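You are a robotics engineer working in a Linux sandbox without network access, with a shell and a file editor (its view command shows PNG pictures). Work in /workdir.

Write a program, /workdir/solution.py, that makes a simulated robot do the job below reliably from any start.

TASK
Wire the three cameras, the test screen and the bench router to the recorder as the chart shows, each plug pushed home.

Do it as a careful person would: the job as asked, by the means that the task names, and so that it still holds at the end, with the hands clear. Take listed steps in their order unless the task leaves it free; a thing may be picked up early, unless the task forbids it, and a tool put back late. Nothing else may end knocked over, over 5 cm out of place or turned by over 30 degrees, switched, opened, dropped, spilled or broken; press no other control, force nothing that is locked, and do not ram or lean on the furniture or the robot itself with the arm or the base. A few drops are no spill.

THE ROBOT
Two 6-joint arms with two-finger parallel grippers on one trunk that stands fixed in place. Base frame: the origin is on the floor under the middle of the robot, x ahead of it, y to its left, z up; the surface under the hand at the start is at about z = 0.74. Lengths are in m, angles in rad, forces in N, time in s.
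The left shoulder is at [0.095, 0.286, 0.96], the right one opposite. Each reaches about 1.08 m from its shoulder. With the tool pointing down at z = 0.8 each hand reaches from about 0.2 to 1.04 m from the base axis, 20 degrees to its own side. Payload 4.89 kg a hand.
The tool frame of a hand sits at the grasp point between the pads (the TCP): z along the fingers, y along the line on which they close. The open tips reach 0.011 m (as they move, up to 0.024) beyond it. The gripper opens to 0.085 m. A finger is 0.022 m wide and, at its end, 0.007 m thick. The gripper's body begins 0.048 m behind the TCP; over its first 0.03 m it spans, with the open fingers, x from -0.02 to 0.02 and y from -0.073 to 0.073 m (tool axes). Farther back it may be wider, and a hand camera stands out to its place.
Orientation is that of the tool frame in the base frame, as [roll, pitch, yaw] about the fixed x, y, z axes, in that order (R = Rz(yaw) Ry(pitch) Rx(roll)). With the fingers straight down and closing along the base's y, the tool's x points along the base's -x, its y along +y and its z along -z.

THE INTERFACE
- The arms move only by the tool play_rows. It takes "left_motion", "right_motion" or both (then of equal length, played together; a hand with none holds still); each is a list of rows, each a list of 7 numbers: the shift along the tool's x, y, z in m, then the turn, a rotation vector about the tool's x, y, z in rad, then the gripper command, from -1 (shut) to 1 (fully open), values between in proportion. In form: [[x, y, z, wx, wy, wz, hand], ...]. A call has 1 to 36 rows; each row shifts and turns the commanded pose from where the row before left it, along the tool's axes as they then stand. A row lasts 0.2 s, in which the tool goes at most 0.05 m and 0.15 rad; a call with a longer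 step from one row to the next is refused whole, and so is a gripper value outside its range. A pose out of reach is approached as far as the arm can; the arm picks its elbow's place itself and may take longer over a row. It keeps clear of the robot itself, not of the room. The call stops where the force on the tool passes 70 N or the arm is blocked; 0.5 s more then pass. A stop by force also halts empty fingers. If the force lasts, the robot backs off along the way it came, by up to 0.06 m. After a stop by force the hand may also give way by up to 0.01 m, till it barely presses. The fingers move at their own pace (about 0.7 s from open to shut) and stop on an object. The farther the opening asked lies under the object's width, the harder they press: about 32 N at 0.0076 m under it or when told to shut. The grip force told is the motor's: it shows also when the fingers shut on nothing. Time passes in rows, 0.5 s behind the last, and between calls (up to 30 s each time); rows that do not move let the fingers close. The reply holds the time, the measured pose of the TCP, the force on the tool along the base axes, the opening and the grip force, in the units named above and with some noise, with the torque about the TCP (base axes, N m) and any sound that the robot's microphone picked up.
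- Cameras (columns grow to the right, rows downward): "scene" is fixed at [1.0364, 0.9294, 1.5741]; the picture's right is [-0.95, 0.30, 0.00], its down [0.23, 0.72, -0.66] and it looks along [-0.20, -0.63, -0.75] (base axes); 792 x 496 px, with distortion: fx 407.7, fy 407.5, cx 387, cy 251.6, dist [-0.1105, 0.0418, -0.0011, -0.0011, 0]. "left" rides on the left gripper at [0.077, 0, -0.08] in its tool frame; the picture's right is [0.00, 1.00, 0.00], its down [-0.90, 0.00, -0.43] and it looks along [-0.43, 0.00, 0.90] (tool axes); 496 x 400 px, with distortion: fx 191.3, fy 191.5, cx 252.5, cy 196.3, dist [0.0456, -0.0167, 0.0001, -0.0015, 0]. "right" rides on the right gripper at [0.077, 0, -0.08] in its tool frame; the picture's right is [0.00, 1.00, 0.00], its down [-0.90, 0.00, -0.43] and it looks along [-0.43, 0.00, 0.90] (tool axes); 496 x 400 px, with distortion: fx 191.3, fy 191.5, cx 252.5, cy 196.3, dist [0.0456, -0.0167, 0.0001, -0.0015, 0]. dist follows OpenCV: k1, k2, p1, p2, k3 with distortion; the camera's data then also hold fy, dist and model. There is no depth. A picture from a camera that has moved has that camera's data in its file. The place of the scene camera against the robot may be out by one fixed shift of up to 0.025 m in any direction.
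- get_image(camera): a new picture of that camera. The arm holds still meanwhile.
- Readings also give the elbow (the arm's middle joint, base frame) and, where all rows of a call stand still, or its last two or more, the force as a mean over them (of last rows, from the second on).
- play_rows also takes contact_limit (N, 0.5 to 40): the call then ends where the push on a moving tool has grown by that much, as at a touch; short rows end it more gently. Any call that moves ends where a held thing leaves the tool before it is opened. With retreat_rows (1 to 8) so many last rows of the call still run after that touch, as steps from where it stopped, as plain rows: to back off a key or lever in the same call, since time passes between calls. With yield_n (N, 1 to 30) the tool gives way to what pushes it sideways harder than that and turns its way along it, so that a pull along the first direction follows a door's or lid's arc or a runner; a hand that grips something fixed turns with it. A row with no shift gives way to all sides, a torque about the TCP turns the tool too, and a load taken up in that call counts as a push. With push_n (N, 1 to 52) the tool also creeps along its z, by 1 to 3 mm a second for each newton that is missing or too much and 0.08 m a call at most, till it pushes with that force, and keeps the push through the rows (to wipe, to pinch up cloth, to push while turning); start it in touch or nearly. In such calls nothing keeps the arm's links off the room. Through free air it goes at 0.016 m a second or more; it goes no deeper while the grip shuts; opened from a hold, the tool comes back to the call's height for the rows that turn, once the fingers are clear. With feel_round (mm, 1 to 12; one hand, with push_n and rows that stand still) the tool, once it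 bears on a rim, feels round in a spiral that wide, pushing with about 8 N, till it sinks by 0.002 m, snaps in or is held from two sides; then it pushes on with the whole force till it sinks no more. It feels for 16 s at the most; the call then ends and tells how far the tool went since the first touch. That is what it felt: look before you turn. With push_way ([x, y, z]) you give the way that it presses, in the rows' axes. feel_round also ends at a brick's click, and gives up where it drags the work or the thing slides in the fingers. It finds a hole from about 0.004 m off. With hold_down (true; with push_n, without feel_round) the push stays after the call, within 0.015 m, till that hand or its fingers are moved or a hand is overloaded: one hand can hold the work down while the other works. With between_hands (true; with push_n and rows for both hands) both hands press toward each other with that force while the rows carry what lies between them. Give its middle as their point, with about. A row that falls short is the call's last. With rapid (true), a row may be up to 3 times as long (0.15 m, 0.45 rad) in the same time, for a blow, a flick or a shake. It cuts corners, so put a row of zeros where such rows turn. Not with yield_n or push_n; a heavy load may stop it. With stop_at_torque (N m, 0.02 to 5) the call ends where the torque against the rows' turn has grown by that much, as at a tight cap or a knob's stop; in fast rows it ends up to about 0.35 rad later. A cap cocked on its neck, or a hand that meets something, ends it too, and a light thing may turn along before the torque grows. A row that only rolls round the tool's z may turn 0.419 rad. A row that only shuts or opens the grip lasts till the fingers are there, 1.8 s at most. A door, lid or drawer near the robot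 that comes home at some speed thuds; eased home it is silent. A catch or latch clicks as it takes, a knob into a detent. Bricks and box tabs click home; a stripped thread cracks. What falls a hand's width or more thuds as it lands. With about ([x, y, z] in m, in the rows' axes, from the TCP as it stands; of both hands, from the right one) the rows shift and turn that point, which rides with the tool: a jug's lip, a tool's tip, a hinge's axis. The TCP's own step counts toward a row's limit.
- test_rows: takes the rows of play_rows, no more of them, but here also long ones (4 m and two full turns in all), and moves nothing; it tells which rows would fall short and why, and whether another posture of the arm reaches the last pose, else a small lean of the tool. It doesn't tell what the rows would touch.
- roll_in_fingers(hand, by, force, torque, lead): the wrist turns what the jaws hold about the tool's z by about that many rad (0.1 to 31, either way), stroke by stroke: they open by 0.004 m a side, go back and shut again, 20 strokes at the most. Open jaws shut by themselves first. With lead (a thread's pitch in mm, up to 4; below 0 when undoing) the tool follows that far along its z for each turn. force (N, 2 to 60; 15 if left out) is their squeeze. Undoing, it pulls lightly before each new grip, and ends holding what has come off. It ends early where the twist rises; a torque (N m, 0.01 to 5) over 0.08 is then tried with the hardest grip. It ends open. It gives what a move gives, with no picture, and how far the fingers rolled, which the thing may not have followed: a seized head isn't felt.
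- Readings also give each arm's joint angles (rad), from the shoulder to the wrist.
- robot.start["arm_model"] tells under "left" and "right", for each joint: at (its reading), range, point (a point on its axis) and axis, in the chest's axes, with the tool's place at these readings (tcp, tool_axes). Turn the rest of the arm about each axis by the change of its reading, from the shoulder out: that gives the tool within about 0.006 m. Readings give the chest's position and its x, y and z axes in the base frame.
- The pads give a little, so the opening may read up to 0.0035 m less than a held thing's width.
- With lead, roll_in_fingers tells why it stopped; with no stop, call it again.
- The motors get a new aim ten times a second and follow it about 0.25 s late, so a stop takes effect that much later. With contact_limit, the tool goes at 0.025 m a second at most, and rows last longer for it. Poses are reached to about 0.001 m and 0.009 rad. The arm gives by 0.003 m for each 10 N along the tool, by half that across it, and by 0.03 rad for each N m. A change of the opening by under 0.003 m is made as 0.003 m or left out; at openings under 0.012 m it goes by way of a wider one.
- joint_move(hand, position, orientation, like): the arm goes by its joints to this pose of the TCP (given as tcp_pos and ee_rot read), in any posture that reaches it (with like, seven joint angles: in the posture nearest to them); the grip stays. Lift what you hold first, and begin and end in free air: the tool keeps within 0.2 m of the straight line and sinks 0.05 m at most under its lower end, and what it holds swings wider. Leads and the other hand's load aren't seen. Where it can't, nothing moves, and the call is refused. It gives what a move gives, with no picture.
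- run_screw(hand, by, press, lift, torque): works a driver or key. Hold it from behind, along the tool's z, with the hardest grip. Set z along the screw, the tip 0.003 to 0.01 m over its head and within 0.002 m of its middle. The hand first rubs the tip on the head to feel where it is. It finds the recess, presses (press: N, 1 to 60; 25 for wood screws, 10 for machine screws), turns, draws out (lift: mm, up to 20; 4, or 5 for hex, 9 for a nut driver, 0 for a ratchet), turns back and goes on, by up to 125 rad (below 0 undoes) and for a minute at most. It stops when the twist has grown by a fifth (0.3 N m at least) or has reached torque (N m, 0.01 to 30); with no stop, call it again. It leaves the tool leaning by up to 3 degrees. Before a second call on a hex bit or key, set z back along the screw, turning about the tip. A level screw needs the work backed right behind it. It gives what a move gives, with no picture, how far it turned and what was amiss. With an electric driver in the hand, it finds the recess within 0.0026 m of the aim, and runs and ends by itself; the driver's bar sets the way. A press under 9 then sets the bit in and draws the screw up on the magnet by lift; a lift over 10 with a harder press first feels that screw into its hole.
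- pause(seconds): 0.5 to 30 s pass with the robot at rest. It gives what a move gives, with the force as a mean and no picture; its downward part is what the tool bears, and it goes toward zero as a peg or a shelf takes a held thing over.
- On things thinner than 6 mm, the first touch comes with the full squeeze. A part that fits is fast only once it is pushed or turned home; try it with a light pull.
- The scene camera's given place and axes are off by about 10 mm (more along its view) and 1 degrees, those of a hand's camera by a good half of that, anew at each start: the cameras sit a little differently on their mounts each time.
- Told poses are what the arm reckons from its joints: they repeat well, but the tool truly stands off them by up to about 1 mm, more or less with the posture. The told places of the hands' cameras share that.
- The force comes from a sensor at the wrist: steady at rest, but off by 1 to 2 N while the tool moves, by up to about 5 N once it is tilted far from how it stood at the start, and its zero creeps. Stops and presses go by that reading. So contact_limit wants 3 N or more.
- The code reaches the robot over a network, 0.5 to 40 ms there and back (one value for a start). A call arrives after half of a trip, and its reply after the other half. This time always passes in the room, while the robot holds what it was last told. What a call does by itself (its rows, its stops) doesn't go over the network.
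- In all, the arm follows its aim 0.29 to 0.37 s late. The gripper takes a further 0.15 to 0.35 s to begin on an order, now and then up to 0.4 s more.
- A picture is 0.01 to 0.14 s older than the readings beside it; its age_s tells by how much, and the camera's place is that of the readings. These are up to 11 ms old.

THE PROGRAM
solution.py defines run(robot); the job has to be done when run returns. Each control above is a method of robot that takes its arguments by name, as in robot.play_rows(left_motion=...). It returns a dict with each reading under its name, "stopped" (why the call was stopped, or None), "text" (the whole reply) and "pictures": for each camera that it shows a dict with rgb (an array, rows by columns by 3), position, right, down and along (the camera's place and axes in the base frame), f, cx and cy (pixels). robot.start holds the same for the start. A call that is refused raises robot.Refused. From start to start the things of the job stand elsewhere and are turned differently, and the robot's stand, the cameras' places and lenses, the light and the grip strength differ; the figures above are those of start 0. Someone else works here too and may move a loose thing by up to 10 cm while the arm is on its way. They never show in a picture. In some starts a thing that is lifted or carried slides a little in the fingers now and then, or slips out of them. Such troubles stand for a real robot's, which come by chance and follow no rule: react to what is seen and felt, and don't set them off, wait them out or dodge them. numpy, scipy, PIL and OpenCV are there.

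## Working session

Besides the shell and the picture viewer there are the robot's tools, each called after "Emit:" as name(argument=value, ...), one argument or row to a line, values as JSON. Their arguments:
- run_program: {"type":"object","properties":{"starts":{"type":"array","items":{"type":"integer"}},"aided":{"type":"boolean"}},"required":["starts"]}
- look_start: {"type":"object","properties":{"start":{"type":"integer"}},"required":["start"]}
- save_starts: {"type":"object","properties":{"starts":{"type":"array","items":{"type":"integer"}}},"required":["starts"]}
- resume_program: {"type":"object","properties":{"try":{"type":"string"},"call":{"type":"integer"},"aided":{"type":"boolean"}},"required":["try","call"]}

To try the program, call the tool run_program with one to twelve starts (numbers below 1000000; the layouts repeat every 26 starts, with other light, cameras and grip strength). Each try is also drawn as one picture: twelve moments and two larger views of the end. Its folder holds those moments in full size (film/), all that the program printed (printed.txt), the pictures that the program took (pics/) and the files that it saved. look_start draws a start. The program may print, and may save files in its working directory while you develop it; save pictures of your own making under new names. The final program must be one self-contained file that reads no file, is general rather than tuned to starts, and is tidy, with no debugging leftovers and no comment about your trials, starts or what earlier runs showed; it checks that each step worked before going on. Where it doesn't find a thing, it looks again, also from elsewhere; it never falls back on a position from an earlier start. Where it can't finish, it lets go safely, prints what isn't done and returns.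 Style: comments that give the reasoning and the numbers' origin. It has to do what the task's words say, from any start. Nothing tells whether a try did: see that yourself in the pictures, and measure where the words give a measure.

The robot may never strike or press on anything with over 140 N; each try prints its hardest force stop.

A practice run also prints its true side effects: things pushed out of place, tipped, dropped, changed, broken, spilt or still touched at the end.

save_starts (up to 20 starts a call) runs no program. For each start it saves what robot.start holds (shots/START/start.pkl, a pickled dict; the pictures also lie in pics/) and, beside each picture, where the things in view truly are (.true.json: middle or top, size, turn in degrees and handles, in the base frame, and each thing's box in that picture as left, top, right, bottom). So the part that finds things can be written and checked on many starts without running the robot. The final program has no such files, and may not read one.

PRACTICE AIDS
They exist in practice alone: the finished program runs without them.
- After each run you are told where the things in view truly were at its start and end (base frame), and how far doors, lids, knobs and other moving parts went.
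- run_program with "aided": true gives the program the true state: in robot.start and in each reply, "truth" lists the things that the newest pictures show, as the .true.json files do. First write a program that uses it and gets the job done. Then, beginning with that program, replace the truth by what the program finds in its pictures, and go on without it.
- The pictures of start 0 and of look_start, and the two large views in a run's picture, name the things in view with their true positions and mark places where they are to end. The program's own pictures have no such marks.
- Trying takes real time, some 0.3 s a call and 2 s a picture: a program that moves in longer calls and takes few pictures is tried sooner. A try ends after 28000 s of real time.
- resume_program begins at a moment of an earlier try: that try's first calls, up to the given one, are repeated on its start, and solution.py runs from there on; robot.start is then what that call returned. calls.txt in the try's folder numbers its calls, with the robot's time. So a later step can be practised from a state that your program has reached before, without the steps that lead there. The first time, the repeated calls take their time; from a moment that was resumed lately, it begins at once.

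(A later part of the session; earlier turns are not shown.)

```bash
cd /workdir; cp -r src /tmp/src_023; ./lg.sh runs/023*; awk '/-> LOBBY/,0' runs/023_start2998/log.txt | grep -v leads | cut -c1-140
```

```text
023_start2998 | 0 y-55,-38>y-295,-113 s | 1 k550,-110>k565,-85 | 2 y25,-189>y65,-170 s | 3 b302,-59>b542,-170 | 4 b155,-99>b195,-170 s touch@180 | 5 y332,-178>y292,-85 s | 6 y293,-83>CAM 1 | 7 y66,-168>CAM 2 {7+9 7+9 7 7 11+19} | 8 y130,-142>CAM 3 | 9 k191,-111>SCREEN | 10 b187,-168>NET | 11 y-287,-90>GATE | 12 y-226,-185>y-226,-113 s | 13 y-227,-113>STAIRS | 14 y-261,-155>LOBBY feel 
  rock 6.0 | 15 k448,-92>TEST SCREEN | 16 b456,-174>ROUTER
023_start3001 | 0 y-182,-46>y-362,-113 s {15+15 15+15 13 13 11+27} | 1 k374,-107>k504,-113 | 2 k111,-77>k191,-113 c touch@122 | 3 y244,-118>y164,-85 c touch@148 | 4 y42,-118>CAM 1 | 5 y162,-82>CAM 2 | 6 k163,-119>SCREEN | 7 b124,-151>NET | 8 k447,-130>TEST SCREEN | 9 b460,-182>ROUTER | 10 y70,-185>CAM 3 | 11 y-329,-65>GATE | 12 y-237,-169>STAIRS | 13 y-264,-120>LOBBY
023_start3004 | 0 y-49,-69>y-289,-113 | 1 k450,-47>k565,-113 s lost thud@92 FAIL | 2 y-236,-108>y-366,-170 {8+7 7 7+7 17 10+20} | 3 k390,-90>k520,-85 | 4 y166,-120>y86,-85 s | 5 b133,-179>NET | 6 y41,-47>y121,-170 s | 7 y121,-168>CAM 1 feel 
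  rock 6.0 | 8 k126,-124>SCREEN | 9 y88,-83>CAM 2 | 10 y38,-156>CAM 3 feel | 11 y-280,-43>GATE | 12 y-217,-156>STAIRS | 13 y-258,-190>LOBBY | 14 k450,-97>TEST SCREEN | 15 b468,-171>ROUTER
023_start3012 | 0 y-61,-59>y-301,-170 s | 1 y29,-134>CAM 1 | 2 y78,-74>CAM 2 | 3 y137,-129>CAM 3 feel | 4 k144,-81>SCREEN 
  rock 6.0 
  rock -12.0 
  rock 4.0 
  shove -0.0027 True | 5 b137,-183>NET | 6 y-314,-124>GATE | 7 y-246,-75>STAIRS | 8 k445,-112>TEST SCREEN | 9 b460,-195>ROUTER | 10 y-250,-180>LOBBY
023_start3014 | 0 y-66,-42>y-106,-170 s | 1 y-26,-146>y104,-85 s | 2 y27,-107>CAM 1 | 3 y-107,-170>y-347,-141 s | 4 b130,-154>NET | 5 k63,-44>k103,-141 s | 6 k94,-145>SCREEN lost FAIL | 7 k94,-108>k134,-141 c | 8 k139,-147>SCREEN | 9 y49,-122>CAM 2 | 10 y106,-84>CAM 3 | 11 y-322,-171>GATE | 12 y-249,-98>STAIRS | 13 y-278,-144>LOBBY | 14 k440,-55>TEST SCREEN | 15 b463,-163>ROUTER
023_start3024 | 0 y-55,-38>y-295,-113 s | 1 k550,-110>k565,-85 | 2 y24,-188>y64,-170 s | 3 b298,-62>b538,-170 | 4 b151,-97>b191,-170 s touch@184 | 5 y339,-186>y299,-85 s | 6 y311,-78>CAM 1 | 7 y-50,-126>y-290,-85 s touch@285 {10+26 7+13 8+26 7 12+23} | 8 b345,-163>b525,-170 | 9 y-37,-110>y43,-141 c | 10 y107,-100>y147,-85 c | 11 y41,-112>CAM 2 | 12 y143,-107>CAM 3 | 13 y-107,-108>GATE | 14 y-247,-174>STAIRS | 15 y-293,-136>LOBBY | 16 k191,-113>SCREEN | 17 b133,-142>NET | 18 k447,-121>TEST SCREEN | 19 b458,-180>ROUTER
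MOVE 14 yel(-261,-155,7 h174 p-0) -> LOBBY 0.0 push [174.  25.   0.] 0.0
      566 1147  p [-258.8 -134.6  109.3] F [0.4 0.5 1.5] w 20.9 0.0 
      568 1150  p [-225.4 -158.8  155.5] F [0.9 0.4 0.4] w 23.7 0.0 
      569 1154 {'contact_limit': 7.0} p [-225.5 -159.2   81.9] F [ 0.9 -0.4  0.9] w 23.7 0.0 
  there [1.0, 1.0]
  close 0.9 yel(-261,-155,6 h172 p-0) error None
      571 1157 {'contact_limit': 4.0} p [-242.1 -157.4   45.7] F [1.8 0.6 1.1] w 23.7 0.0 
      572 1158 {'contact_limit': 4.0} p [-250.6 -155.6   28.2] F [1.1 0.3 1. ] w 23.7 0.0 
      573 1160  p [-250.5 -155.7   28.2] F [1.2 0.1 0.4] w 12.7 42.8 
      574 1167 {'contact_limit': 7.0} p [-236.7  -66.5   88. ] F [1.8 0.6 1. ] w 13.2 42.8 
      575 1170 {'contact_limit': 7.0} p [-237.8  -45.8   60.6] F [1.6 0.2 0.8] w 13.2 42.8 
      576 1171  p [-238.5  -46.4   61. ] F [1.7 1.1 0.9] w 13.2 42.9 
  front None
      578 1172  p [-238.8  -43.9   60.9] F [1.1 0.8 1.3] w 13.2 42.6 
      579 1173  p [-238.4  -41.7   60.8] F [2.  1.  0.6] w 13.2 42.7 
      580 1174  p [-238.6  -40.2   61. ] F [1.8 1.  0.5] w 12.7 43.3 
      581 1174  p [-238.3  -38.1   60.6] F [ 3.2 -1.2  0.4] w 12.7 43.1 
      582 1175  p [-238.4  -37.4   60.6] F [ 4.2 -3.4  1.2] w 12.7 43.3 
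      583 1176  p [-238.4  -36.8   60.7] F [ 3.  -5.1  1.1] w 12.7 42.7 
      584 1177  p [-238.4  -35.7   60.9] F [ 4.2 -9.4  1.5] w 12.7 43.2 
      585 1178  p [-238.6  -34.6   60.9] F [  4.8 -12.3   1. ] w 12.7 42.7 
      586 1179  p [-238.5  -34.1   61. ] F [  3.4 -15.1   1.2] w 12.7 42.3 
      587 1180  p [-238.7  -34.2   60.9] F [ 3.5 -2.   1.8] w 12.7 42.8 
      588 1196 {'push_n': 14, 'feel_round': 4} p [-236.1  -31.    65.2] F [ 0.4 -1.1  0.7] w 12.7 42.8 ['the left tool went since the first 
      589 1196  p [-236.3  -30.9   65.3] F [ 4.4 -6.6  0.4] w 12.7 42.9 
      590 1197  p [-236.3  -30.8   65.4] F [  3.8 -11.5   0.1] w 12.7 43.0 
      591 1198  p [-236.3  -30.8   65.6] F [  4.4 -14.8   0.5] w 12.7 42.6 
      592 1199  p [-236.2  -30.6   65.7] F [  2.9 -18.9   1.1] w 12.7 42.3 
      593 1200  p [-236.2  -30.1   65.9] F [  6.1 -25.4   2.9] w 12.7 42.6 
      594 1201  p [-236.2  -29.9   66.1] F [  5.2 -29.9   1.8] w 12.7 43.1 
      595 1202  p [-236.2  -29.9   66.2] F [  5.4 -33.2   1.9] w 12.7 42.6 
      596 1203  p [-236.2  -29.7   66.3] F [ 2.2 -3.6  0. ] w 12.7 43.3 
  rock 6.0
      597 1204  p [-236.2  -32.6   62.9] F [ 1.3 -2.1  0.4] w 12.7 42.8 
      598 1205  p [-236.3  -32.6   63. ] F [ 4.  -6.6  1.3] w 12.7 43.1 
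      599 1206  p [-236.3  -32.5   63.1] F [  3.7 -11.    1.4] w 12.7 43.3 
      600 1207  p [-236.3  -32.3   63.3] F [  4.5 -17.2   1.9] w 12.7 43.0 
      601 1208  p [-236.3  -32.1   63.4] F [  5.5 -20.3   2.4] w 12.7 42.9 
      602 1208  p [-236.2  -31.6   63.6] F [  6.3 -23.    2.2] w 12.7 43.1 
      603 1209  p [-236.2  -28.7   63.2] F [  2.8 -21.1   1.3] w 12.7 42.7 ['heard: snap']
      604 1210  p [-236.1  -28.3   63.2] F [  2.3 -22.5   0.7] w 12.7 42.5 
      605 1211  p [-236.1  -28.5   63. ] F [-1.  -0.3  0.7] w 12.7 42.6 
      606 1212  p [-235.7  -28.    63.3] F [1.1 0.4 1.2] w 20.9 0.2 
      607 1215 {'contact_limit': 7.0} p [-234.7  -47.4  109.1] F [1.4 1.  0.2] w 20.9 0.0 
      608 1218 {'contact_limit': 7.0} p [-233.4  -47.1  155.4] F [1.1 0.8 0.5] w 20.9 0.1 
  seen 9 9 9 13 8 
MOVE 15 bla(448,-92,6 h23 p0) -> TEST SCREEN 0.0 push [23. 25.  0.] 0.0
      625 1258  p [446.  -72.8 107.7] F [0.6 0.6 1.2] w 20.9 0.1 
      627 1261  p [ 415.1 -107.5  154.7] F [0.8 1.1 0.6] w 30.8 0.1 
      628 1265 {'contact_limit': 7.0} p [ 414.8 -106.7   82.3] F [0.6 1.4 1.7] w 30.8 0.0 
  there [0.92, 1.0]
  close 0.95 bla(449,-93,6 h23 p-0) error None
      630 1268 {'contact_limit': 4.0} p [430.6 -99.5  46.2] F [0.4 1.5 1.4] w 30.8 0.0 
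      631 1270 {'contact_limit': 4.0} p [438.9 -96.9  27.7] F [0.4 0.9 1.2] w 30.8 0.0 
      632 1271  p [438.9 -96.9  27.7] F [0.5 0.8 1.4] w 20.9 42.2 
      633 1279 {'contact_limit': 7.0} p [297.  -66.1  87.9] F [1.6 1.2 1.4] w 21.1 42.8 
      634 1282 {'contact_limit': 7.0} p [297.1 -45.2  60.2] F [1.6 1.  1.2] w 21.1 42.6 
      635 1283  p [296.2 -45.8  60.4] F [1.1 0.6 0.9] w 21.1 42.9 
  front None
      637 1284  p [296.7 -42.7  60.6] F [1.2 0.4 1.3] w 21.1 43.2 
      638 1285  p [296.9 -41.3  60.5] F [1.1 0.7 0.8] w 21.1 42.8 
      639 1286  p [296.4 -39.3  61.3] F [1.5 0.8 1.2] w 21.1 42.7 
      640 1286  p [296.4 -37.8  61.5] F [1.6 0.5 0.6] w 21.1 43.2 
      641 1287  p [296.8 -35.3  60.4] F [ 1.3  0.1 -1.4] w 21.1 42.4 
      642 1288  p [296.9 -34.4  60.4] F [ 1.2 -1.5  0.8] w 20.9 43.0 
      643 1289  p [296.8 -33.2  60.3] F [ 1.8 -4.5  1.8] w 20.9 42.7 
      644 1290  p [296.5 -31.9  60.6] F [ 2.5 -8.   1.6] w 20.9 42.7 
      645 1291  p [296.5 -31.2  60.7] F [  1.2 -11.    2.2] w 20.9 42.8 
      646 1292  p [296.6 -30.1  60.7] F [  1.2 -14.3   0.8] w 20.9 43.0 
      647 1293  p [296.6 -27.2  60.5] F [  2.2 -10.8   1.7] w 20.9 42.9 ['heard: snap']
      648 1294  p [296.5 -25.8  60.9] F [  1.  -15.1   1.1] w 20.9 43.1 
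      649 1294  p [296.5 -25.8  61. ] F [ 1.1  0.  -2.4] w 20.9 42.5 
      650 1296  p [296.6 -25.6  61.5] F [1.3 1.1 1. ] w 28.8 0.1 
      651 1298 {'contact_limit': 7.0} p [296.  -47.9 106.2] F [1.5 1.3 0.7] w 28.8 0.1 
      652 1301 {'contact_limit': 7.0} p [296.2 -48.1 155.2] F [1.5 1.3 0.8] w 28.8 0.1 
  seen 10 8 9 11 8 
MOVE 16 blu(456,-174,7 h16 p1) -> ROUTER 0.0 push [16. 25.  0.] 0.0
      669 1342  p [ 451.9 -154.1  109.1] F [0.1 0.6 1.2] w 28.8 0.1 
      671 1345  p [ 419.4 -183.7  155.6] F [0.1 1.8 0.7] w 24.8 0.0 
      672 1349 {'contact_limit': 7.0} p [ 420.  -184.6   82.2] F [-0.1  1.6  2.3] w 24.8 0.1 
  there [1.0, 1.0]
  close 0.89 blu(456,-173,7 h15 p-1) error None
      674 1352 {'contact_limit': 4.0} p [ 435.5 -177.6   46. ] F [0.8 0.4 1.5] w 24.8 0.1 
      675 1354 {'contact_limit': 4.0} p [ 444.5 -176.1   27.5] F [0.6 1.1 0.8] w 24.8 0.1 
      676 1355  p [ 444.5 -176.1   27.6] F [0.7 1.4 1. ] w 14.8 42.9 
      677 1363 {'contact_limit': 7.0} p [418.2 -65.7  88.2] F [ 1.1 -0.3  1.1] w 14.8 42.9 
      678 1365 {'contact_limit': 7.0} p [417.1 -45.8  59.6] F [1.1 0.9 1.5] w 14.8 42.7 
      679 1367  p [416.5 -44.9  59.5] F [1.5 0.4 1.9] w 14.8 43.8 
  front None
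      681 1368  p [416.7 -43.5  59.4] F [1.3 1.  1.4] w 14.8 42.8 
      682 1368  p [416.8 -41.1  59.5] F [1.5 0.4 0.8] w 14.8 43.1 
      683 1369  p [416.2 -38.7  59.7] F [1.3 0.8 1. ] w 14.8 42.7 
      684 1370  p [416.7 -37.8  59.4] F [ 1.6 -0.4  0.4] w 14.8 43.1 
      685 1371  p [416.6 -35.8  59.2] F [ 1.3 -3.4  3. ] w 14.8 43.3 
      686 1372  p [416.4 -34.1  59.4] F [ 2.2 -2.8  1.4] w 14.8 43.2 
      687 1373  p [416.8 -33.3  59.4] F [ 0.4 -6.6  3.8] w 14.8 42.5 
      688 1374  p [416.6 -32.6  59.6] F [ 1.4 -9.3  2.2] w 14.8 43.1 
      689 1375  p [416.7 -31.4  59.8] F [  1.2 -11.8   2.9] w 14.8 42.4 
      690 1376  p [416.6 -29.1  59.6] F [  1.  -12.9   4.1] w 14.8 43.3 
      691 1376  p [416.7 -27.2  59.6] F [  2.6 -12.9   3.1] w 14.8 42.7 ['heard: snap']
      692 1377  p [416.6 -26.7  60. ] F [  1.5 -19.3   4.3] w 14.8 43.1 
      693 1378  p [416.7 -26.8  59.9] F [ 3.1 -2.1  1.4] w 14.8 42.8 
      694 1379  p [416.3 -25.9  59.2] F [2.  1.3 1.5] w 22.8 0.0 
      695 1382 {'contact_limit': 7.0} p [416.6 -48.3 104.1] F [1.1 2.  1.4] w 22.8 0.1 
      696 1385 {'contact_limit': 7.0} p [416.7 -48.4 154.7] F [0.9 1.3 1.1] w 22.8 0.0 
  seen 9 9 9 10 9 
  inspect STAIRS 0.96 [-0.7 -0.1 -0.6]
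  inspect CAM 2 0.84 [-0.6  0.7  0.5]
  inspect CAM 1 0.83 [0.2 2.1 0.3]
  inspect CAM 3 0.89 [-0.5  0.1  0.4]
  inspect TEST SCREEN 0.89 [-0.1  0.3 -0.2]
  inspect LOBBY 0.97 [ 0.1 -0.5 -0.3]
  inspect NET 0.83 [-0.3  1.2  0.1]
  inspect ROUTER 0.8 [-0.3  0.4 -0.4]
  inspect SCREEN 0.77 [-0.4  0.8  0.3]
  inspect GATE 0.96 [-0.2 -0.3  0.5]
```

```bash
cd /workdir; cat build.sh; ./build.sh final; wc solution.py; grep -nE "TEST\[|TEST\.|log\(|mark\(|keep\(|#D|robot\.job" solution.py; awk 'length>120' solution.py | head; python -m pyflakes solution.py 2>&1 | head
```

```text
#!/bin/bash
cd /workdir
if [ "$1" = final ]; then cat src/p*.py | grep -v '#D$' > solution.py
else cat src/p*.py dev/show.py dev/hooks.py "$@" > solution.py; fi
python -m py_compile solution.py && wc -l solution.py
1609 solution.py
 1609 11034 85065 solution.py
    black = np.maximum(ramp(light / np.clip(wide, 0.3, shade), 0.8, 0.35), ramp(light / np.maximum(near, 0.3), 0.88, 0.6))
    pose = grasp_pose(plug.along(plug.half[0] - 0.031 + 0.012 * tilt), near_facing(plug.heading), tilt, lean, opening, floor)
            failed = sum(np.linalg.norm(other.pose.p - grasp.pose.p) < 0.015 for other in failures if other.use == grasp.use)
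                         and (SOCKETS[other][1] - SOCKETS[name][1]) * (side if inner else -side) > 0 for other in self.free)
python3.13: No module named pyflakes
```

```bash
cd /workdir; sed -n 1,420p solution.py
```

```text
"""Wire three cameras, a test screen and a router to a recorder, as the chart shows.

The left hand's camera finds the row of devices, reads the chart and measures the ten
sockets. Then, move by move: survey the table and trace the five leads from plug to plug;
pick a plug to put into its socket or, if others lie in the way, in a freer place; look at
it closely, take it, and push it in till it clicks. Every move is planned from a new survey,
so a plug that has slipped, or a lead that someone has moved, is taken from where it now
lies. At the end the pairing and the depth of all ten plugs are checked by sight.
"""
import itertools
from collections import Counter, namedtuple

import cv2
import numpy as np
from scipy import ndimage
from scipy.optimize import least_squares
from scipy.spatial import cKDTree
from scipy.spatial.transform import Rotation

# All geometry is in the bench frame, in metres: the origin is on the table under the
# recorder's CAM 1 socket, x runs to the right along the row of devices, y into their
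# fronts, z up. Where that frame lies is found anew from the pictures. The sizes below
# are those of the equipment, measured in calibrated hand-camera pictures.

TABLE_HEIGHT = 0.74            # in the base frame, from the robot's description
TABLE_FRONT, TABLE_RIGHT = -0.218, 0.615
UP = np.array([0.0, 0.0, 1.0])
INWARD = np.array([0.0, 1.0, 0.0])
FACING = np.pi / 2             # heading of a plug that points into its socket

# A plug is a rounded box with a metal nose before it and a sleeve behind it. Its own
# axes: x toward the nose, y across, z up.
Kind = namedtuple("Kind", "length width height rounding nose leads")
KINDS = {
    "yellow": Kind(0.030, 0.013, 0.013, 0.0035, 0.010, 3),
    "black": Kind(0.030, 0.021, 0.012, 0.0020, 0.009, 1),
    "blue": Kind(0.028, 0.015, 0.013, 0.0012, 0.013, 1),
}
SLEEVE = 0.010
CORD_LENGTH, CORD_RADIUS = 0.356, 0.0022     # from sleeve to sleeve

SOCKET_HEIGHT = 0.040
SOCKETS = {                    # name: (kind, place along the row)
    "LOBBY": ("yellow", -0.237), "STAIRS": ("yellow", -0.157), "GATE": ("yellow", -0.077),
    "CAM 1": ("yellow", 0.0), "CAM 2": ("yellow", 0.042), "CAM 3": ("yellow", 0.084),
    "SCREEN": ("black", 0.138), "NET": ("blue", 0.190),
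    "TEST SCREEN": ("black", 0.298), "ROUTER": ("blue", 0.418),
}
RECORDER = ("CAM 1", "CAM 2", "CAM 3", "SCREEN", "NET")

# What the hand has to keep clear of, as boxes (x0, x1, y0, y1, z0, z1).
DEVICES = np.array(
    [(x - 0.032, x + 0.032, 0.0, 0.07, 0.0, 0.066) for x in (-0.237, -0.157, -0.077)]
    + [(x - 0.027, x + 0.027, 0.017, 0.07, 0.066, 0.129) for x in (-0.237, -0.157, -0.077)]
    + [(-0.025, 0.223, 0.0, 0.11, 0.0, 0.066),       # recorder
       (0.249, 0.348, 0.0, 0.07, 0.0, 0.066),        # screen's foot
       (0.245, 0.351, 0.037, 0.07, 0.066, 0.142),    # screen
       (0.368, 0.468, 0.0, 0.07, 0.0, 0.066),        # router
       (0.378, 0.458, 0.048, 0.06, 0.066, 0.138),    # its aerials
       (-0.6, 0.7, 0.13, 0.5, 0.0, 0.28)])           # the chart and leaflet behind the row


class GiveUp(Exception):
    """The job cannot go on."""


def unit(v):
    return v / np.maximum(np.linalg.norm(v, axis=-1, keepdims=True), 1e-12)


def wrap(angle):
    return (angle + np.pi) % (2 * np.pi) - np.pi


def near_facing(heading):
    """The same heading within half a turn of FACING, as the wrist's last joint needs it."""
    return FACING + wrap(heading - FACING)


def level(heading):
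    return np.array([np.cos(heading), np.sin(heading), 0.0])


def turned(axes, *angles):
    """Rotation matrix of successive turns about the moving axes named."""
    return Rotation.from_euler(axes, angles if len(angles) > 1 else angles[0]).as_matrix()


def ramp(value, zero, one):
    return np.clip((value - zero) / (one - zero), 0, 1)


def box_gap(out):
    """Distance to a box from how far a point lies outside it along each axis."""
    return np.linalg.norm(np.maximum(out, 0), axis=-1) + np.minimum(out.max(-1), 0)


def device_gap(points):
    """Distance from each point to the nearest device, negative inside one."""
    p = np.asarray(points)[..., None, :]
    return box_gap(np.maximum(DEVICES[:, 0::2] - p, p - DEVICES[:, 1::2])).min(-1)


def table_margin(point):
    return min(point[1] - TABLE_FRONT, TABLE_RIGHT - point[0])


# ------------------------------------------------------------------------------ the arm

FULL_OPENING = 0.0853
FINGER_END, FINGER_HALF = 0.024, 0.011   # tips beyond the TCP when nearly shut; half width
GIVE = 0.0003                            # m that the arm yields for each newton
EMPTY = 0.0008                           # a cord between the shut fingers reads 2.5 mm


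class Pose(namedtuple("Pose", "p heading tilt lean", defaults=(0.0, 0.0))):
    """A pose of the TCP. The hand's camera looks along the heading; tilt swings the
    fingers from straight down toward it, and lean rolls the hand about it."""

    @property
    def R(self):
        return turned("ZXY", self.heading, self.lean, -self.tilt) * [-1.0, 1.0, -1.0]

    def moved(self, shift):
        return self._replace(p=self.p + shift)

    def backed(self, distance):
        return self.moved(-distance * self.R[:, 2])

    def at_height(self, z):
        return self._replace(p=np.array([self.p[0], self.p[1], z]))

    def tilted(self, angle, about):
        pose = self._replace(tilt=self.tilt + angle)
        return pose._replace(p=about + pose.R @ ((self.p - about) @ self.R))

    def toward(self, other, share):
        return Pose(*(a + (b - a) * share for a, b in zip(self, other)))


def finger_outline(z, opening):
    """Half depth, and inner and outer half width, of the gripper at tool height z: from
    the robot's description and, for the linkage, from pictures of it."""
    zs = [-0.17, -0.095, -0.080, -0.065, -0.050, -0.022, -0.015, FINGER_END]
    half = opening / 2
    depth = np.interp(z, zs, [0.038, 0.038, 0.02, 0.02, 0.02, 0.015, 0.014, FINGER_HALF])
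    outer = np.interp(z, zs, [0.038, 0.045, 0.070, 0.070, 0.052 + half / 2,
                              0.030 + half, 0.014 + half, 0.013 + half])
    return depth, np.where(z > -0.048, half, 0.0), outer


class Arm:
    """One arm, moved by poses in the bench frame."""

    def __init__(self, robot, side):
        self.robot, self.side, self.reply = robot, side, robot.start
        self.axes, self.origin = np.eye(3), TABLE_HEIGHT * UP
        self.opening, self.clicked = FULL_OPENING, False
        self.pose = self.measured(0.0)
        model = robot.start["arm_model"][side]
        point, axis = np.array(model["point"]), np.array(model["axis"])
        self.shoulder = point[0] + robot.start["chest position"]
        self.span = np.linalg.norm(np.cross(point[[3, 4]] - point[[1, 3]], axis[1]), axis=1).sum()
        self.side_step = (point[6] - point[0]) @ axis[1]
        self.wrist_link = (point[6] - point[4]) @ axis[5]
        self.hand_length = abs((model["tcp"] - point[5]) @ axis[6])
        self.roll_range = model["range"][6]

    def set_frame(self, axes, origin):
        turn = Rotation.from_matrix(axes.T @ self.axes).as_rotvec()[2]
        self.axes, self.origin = axes, origin
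        self.pose = self.measured(self.pose.heading + turn)

    def read(self, name):
        return np.array(self.reply[f"{self.side}_{name}"])

    def measured(self, near=None):
        near = self.pose.heading if near is None else near
        R = self.axes.T @ Rotation.from_euler("xyz", self.read("ee_rot")).as_matrix()
        heading, lean, tilt = Rotation.from_matrix(R * [-1.0, 1.0, -1.0]).as_euler("ZXY")
        return Pose((self.read("tcp_pos") - self.origin) @ self.axes,
                    near + wrap(heading - near), -tilt, lean)

    @property
    def force(self):
        return self.read("wrist_force") @ self.axes

    @property
    def width(self):
        return float(self.read("grip_width"))

    @property
    def holding(self):
        return self.opening == 0 and self.width > EMPTY

    def spare_reach(self, pose):
        """How far the elbow is from stretched at this pose (m); -1 if the last joint
        would pass its stop. The wrist's three axes give this in closed form."""
        R = pose.R
        wrist = pose.p - self.hand_length * R[:, 2] - (self.shoulder - self.origin) @ self.axes
        out = max(np.hypot(wrist[0], wrist[1]), 0.2)
        swing = np.arctan2(wrist[1], wrist[0]) - np.arcsin(self.side_step / out)
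        hinge = level(swing + np.pi / 2)
        roll = np.arctan2(-np.cross(hinge, R[:, 1]) @ R[:, 2], hinge @ R[:, 1])
        ahead = np.arctan2(self.axes[0, 1], self.axes[0, 0])
        rough = pose.heading - ahead - wrap(swing - ahead)
        roll = rough + wrap(roll - rough)
        if not self.roll_range[0] + 0.1 < roll < self.roll_range[1] - 0.1:
            return -1.0
        return self.span - np.linalg.norm(wrist - self.wrist_link * unit(np.cross(R[:, 2], hinge)))

    def within_reach(self, pose):
        """The pose, drawn toward the shoulder as far as it takes to reach it."""
        home = unit(((self.shoulder - self.origin) @ self.axes - pose.p) * [1, 1, 0])
        for _ in range(60):
            if not -1 < self.spare_reach(pose) < 0.008:
                break
            pose = pose.moved(0.005 * home)
        return pose

    def play(self, rows, **options):
        grip = 2 * self.opening / FULL_OPENING - 1
        rows = [[*map(float, row), float(grip)] for row in rows]
        self.reply = self.robot.play_rows(**{f"{self.side}_motion": rows}, **options)
        self.clicked |= any(line.startswith("heard") and "snap" in line for line in self.reply["text"].splitlines())

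    def move(self, *goals, step=0.04, turn=0.14, guard=None, settle=0, pressing=False):
        """Go through the poses in straight lines; False if a touch or a stop ended it.
        Rows add to the commanded pose, which under load leads the measured one: so a
        pressing move starts from the last command, a free one from the reading."""
        path = [self.pose if pressing else self.measured()]
        for goal in goals:
            last = path[-1]
            angle = np.linalg.norm(np.subtract(goal[1:], last[1:])) * (1 + abs(np.sin(goal.lean)))
            count = int(max(np.linalg.norm(goal.p - last.p) / step, angle / turn)) + 1
            path += [last.toward(goal, (k + 1) / count) for k in range(count)]
        path += [path[-1]] * settle
        frames = [pose.R for pose in path]
        rows = [np.r_[(b.p - a.p) @ Ra, Rotation.from_matrix(Ra.T @ Rb).as_rotvec()]
                for a, b, Ra, Rb in zip(path, path[1:], frames, frames[1:])]
        for first in range(0, len(rows), 36):
            self.play(rows[first:first + 36], **({"contact_limit": guard} if guard else {}))
            if self.reply["stopped"]:
                self.pose = self.measured(path[min(first + 18, len(rows))].heading)
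                return False
        self.pose = path[-1]
        return True

    def feel(self, way):
        """Feel round for the hole whose rim the held thing bears on, pressing this way."""
        self.play([np.zeros(6)] * 5, push_n=14, feel_round=4, push_way=[*map(float, way @ self.pose.R)])
        self.pose = self.measured()

    def grip(self, opening):
        self.opening = opening
        self.play([np.zeros(6)])


# ----------------------------------------------------------------------------- pictures

class View:
    """A picture with its camera, placed in the bench frame."""

    def __init__(self, picture, arm, mount=np.zeros(6), on_hand=True):
        self.rgb = picture["rgb"].astype(np.float32)
        self.K = np.array([[picture["f"], 0, picture["cx"]],
                           [0, picture.get("fy", picture["f"]), picture["cy"]], [0, 0, 1.0]])
        self.lens = np.array(picture.get("dist", np.zeros(5)), float)
        axes = np.array([picture["right"], picture["down"], picture["along"]]).T
        self.told = Rotation.from_matrix(axes).as_matrix(), np.array(picture["position"])
        self.place(arm.axes, arm.origin, mount)
        self.clear = np.ones(self.rgb.shape[:2], np.float32)
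        if on_hand:
            self.mask_fingers(arm.measured(), arm.width)
        light = self.rgb.sum(2)
        self.balance(np.median(self.rgb[light >= np.percentile(light, 70)], 0))

    def place(self, axes, origin, mount):
        """mount: the camera's true shift and turn from its told pose, in its own axes."""
        R, p = self.told
        self.p = (p + R @ mount[:3] - origin) @ axes
        self.R = axes.T @ R @ Rotation.from_rotvec(mount[3:]).as_matrix()

    def balance(self, white):
        """Colours relative to the table's, which takes out the light and the colour cast.
        Each tint is linear in the colour, so an edge lies at half its step."""
        self.colour = self.rgb / np.maximum(white, 1).astype(np.float32)
        r, g, b = np.moveaxis(self.colour, 2, 0)
        self.grey = (r + g + b) / 3
        self.tint = {"yellow": (r + g) / 2 - b, "blue": b - r, "black": 1 - np.maximum(g, (r + b) / 2)}

    def mask_fingers(self, pose, opening):
        rows, cols = self.clear.shape
        u, v = np.meshgrid(np.arange(0, cols, 2) + 0.5, np.arange(0, rows, 2) + 0.5)
        eye = (self.p - pose.p) @ pose.R
        rays = self.rays(np.stack([u, v], -1)) @ pose.R
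        hidden = np.zeros(u.shape, bool)
        for x in (-FINGER_HALF, 0.0, FINGER_HALF, 0.02):
            _, y, z = np.moveaxis(eye + rays * ((x - eye[0]) / np.minimum(rays[..., :1], -1e-3)), -1, 0)
            depth, inner, outer = finger_outline(z, opening)
            hidden |= ((z < FINGER_END + 0.002) & (abs(x) <= depth)
                       & (abs(y) > inner - 0.001) & (abs(y) < outer + 0.004))
        self.clear = cv2.resize(1 - hidden.astype(np.float32), (cols, rows), interpolation=cv2.INTER_NEAREST)

    def pixels(self, points):
        q = (np.asarray(points) - self.p) @ self.R
        depth = np.maximum(q[..., 2], 1e-3)
        x, y = q[..., 0] / depth, q[..., 1] / depth
        rr = np.minimum(x * x + y * y, 3.2)    # the lens model holds to the corners only
        k1, k2, p1, p2, k3 = self.lens
        gain = 1 + rr * (k1 + rr * (k2 + rr * k3)) + 2 * np.clip(p1 * y + p2 * x, -0.1, 0.1)
        return np.stack([self.K[0, 0] * (x * gain + p2 * rr) + self.K[0, 2],
                         self.K[1, 1] * (y * gain + p1 * rr) + self.K[1, 2]], -1)

    def rays(self, pixels):
        pixels = np.asarray(pixels, float)
        q = cv2.undistortPoints(pixels.reshape(-1, 1, 2), self.K, self.lens).reshape(pixels.shape)
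        return unit(np.concatenate([q, np.ones_like(q[..., :1])], -1) @ self.R.T)

    def on_plane(self, pixels, height):
        rays = self.rays(pixels)
        return self.p + rays * (height - self.p[2]) / np.minimum(rays[..., 2:], -1e-3)


def sample(image, pixels):
    """Values of a one-channel image between its pixels; 0 outside it."""
    return ndimage.map_coordinates(image, [pixels[..., 1], pixels[..., 0]], order=1)


def blur(image, sigma):
    return cv2.GaussianBlur(image, (0, 0), sigma)


def disc(size):
    return cv2.getStructuringElement(cv2.MORPH_ELLIPSE, (size, size))


def plane_grid(origin, across, down, us, vs):
    return origin + us[None, :, None] * across + vs[:, None, None] * down


def peaks(image, size, floor):
    """Local maxima as (column, row), the highest first."""
    rows, cols = np.nonzero((image == ndimage.maximum_filter(image, size)) & (image > floor))
    return np.c_[cols, rows][np.argsort(-image[rows, cols])]


def summit(a, b, c):
    """Where the parabola through three evenly spaced values peaks, from the middle one."""
    return (a - c) / (2 * (a - 2 * b + c) - 1e-9)


# ------------------------------------------------------------------ finding the sockets

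def find_strip(views):
    """Middle and heading of the strip of table where the leads lie, or None. The leads
    are the only thin yellow or blue lines that are a hand's span long on the table."""
    cell = 0.003
    grid = plane_grid(0.003 * UP, level(0), level(FACING), np.arange(0.15, 1.3, cell), np.arange(-1, 1, cell))
    pieces = []
    for view, kind in itertools.product(views, ("yellow", "blue")):
        tint = blur(view.tint[kind], 0.7)
        thin = cv2.morphologyEx(tint, cv2.MORPH_TOPHAT, disc(7))
        thin *= (cv2.medianBlur(view.grey, 5) > 0.55) & (abs(blur(tint, 6)) < 0.2)
        found = sample(thin, view.pixels(grid)) > 0.12
        labels, _ = ndimage.label(found, np.ones((3, 3)))
        for k, box in enumerate(ndimage.find_objects(labels)):
            points = grid[box][labels[box] == k + 1]
            length = np.linalg.norm(np.ptp(points, axis=0))
            if length > 0.15 and len(points) * cell ** 2 < 0.03 * length:
                pieces.append((points.mean(0), np.linalg.eigh(np.cov(points.T))[1][:, 2], length))
    if not pieces:
        return None
    middles, ways, lengths = map(np.array, zip(*pieces))
    # The leads lie side by side: keep the largest group of pieces along one line.
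    along = np.array([(abs(ways @ way) > 0.9) & (abs(np.cross(middles - middle, way)[:, 2]) < 0.17)
                      for middle, way, _ in pieces])
    best = np.argmax(along @ lengths ** 2)
    weights = along[best] * lengths ** 2
    middle = weights @ middles / weights.sum() * [1, 1, 0]
    way = (weights * np.sign(ways @ ways[best])) @ ways
    return middle, np.arctan2(way[1], way[0])


def find_row(view):
    """Origin and heading of the row of sockets in a picture, or None: the line of yellow
    spots at socket height whose spacing is that of the six video sockets."""
    tint = view.tint["yellow"] / (blur(view.grey, 4) + 0.4)
    smooth = blur(tint, 3.0)
    xx, yy, xy = (cv2.Sobel(smooth, -1, *order) for order in ((2, 0), (0, 2), (1, 1)))
    roundness = -(xx + yy) / 2 - np.hypot((xx - yy) / 2, xy)     # zero along a cord
    spots = view.on_plane(peaks(roundness, 7, 0.012)[:60].reshape(-1, 2), SOCKET_HEIGHT)
    spots = spots[:, 0] + 1j * spots[:, 1]
    places = np.array([x for kind, x in SOCKETS.values() if kind == "yellow"])
    best, found = 3.9, None                                      # five good spots or more
    for a, b in itertools.permutations(spots, 2):
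        for i, j in ((0, 4), (1, 5), (0, 3), (2, 5)):
            way = (b - a) / (places[j] - places[i])
            origin = a - way * places[i]
            # The camera's own error changes the scale by a few percent.
            if abs(abs(way) - 1) < 0.08 and ((complex(*view.p[:2]) - origin) / way).imag < 0:
                miss = abs(origin + way * places[:, None] - spots).min(1)
                score = np.maximum(1 - (miss / 0.007) ** 2, 0).sum()
                if score > best:
                    best, found = score, (np.array([origin.real, origin.imag, 0.0]), np.angle(way))
    return found


def see_socket(view, kind, centre, search):
    """The pixel of a socket's middle, or None. Its rim is a yellow ring 15.5 mm across or
    a grey or blue frame of 23.5 x 15 mm, matched in a square-on image of the front."""
    cell = 0.0005
    sight = view.p - centre
    if -sight[1] < 0.35 * np.linalg.norm(sight) or np.linalg.norm(sight) > 0.42:
        return None
    x, z = np.meshgrid(np.arange(-30, 31) * cell, np.arange(-20, 21) * cell)
    if kind == "yellow":
        rim = (np.hypot(x, z) < 0.00775) & (np.hypot(x, z) > 0.00325)
    else:
        hole = (0.0075, 0.003) if kind == "black" else (0.0065, 0.0045)
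```

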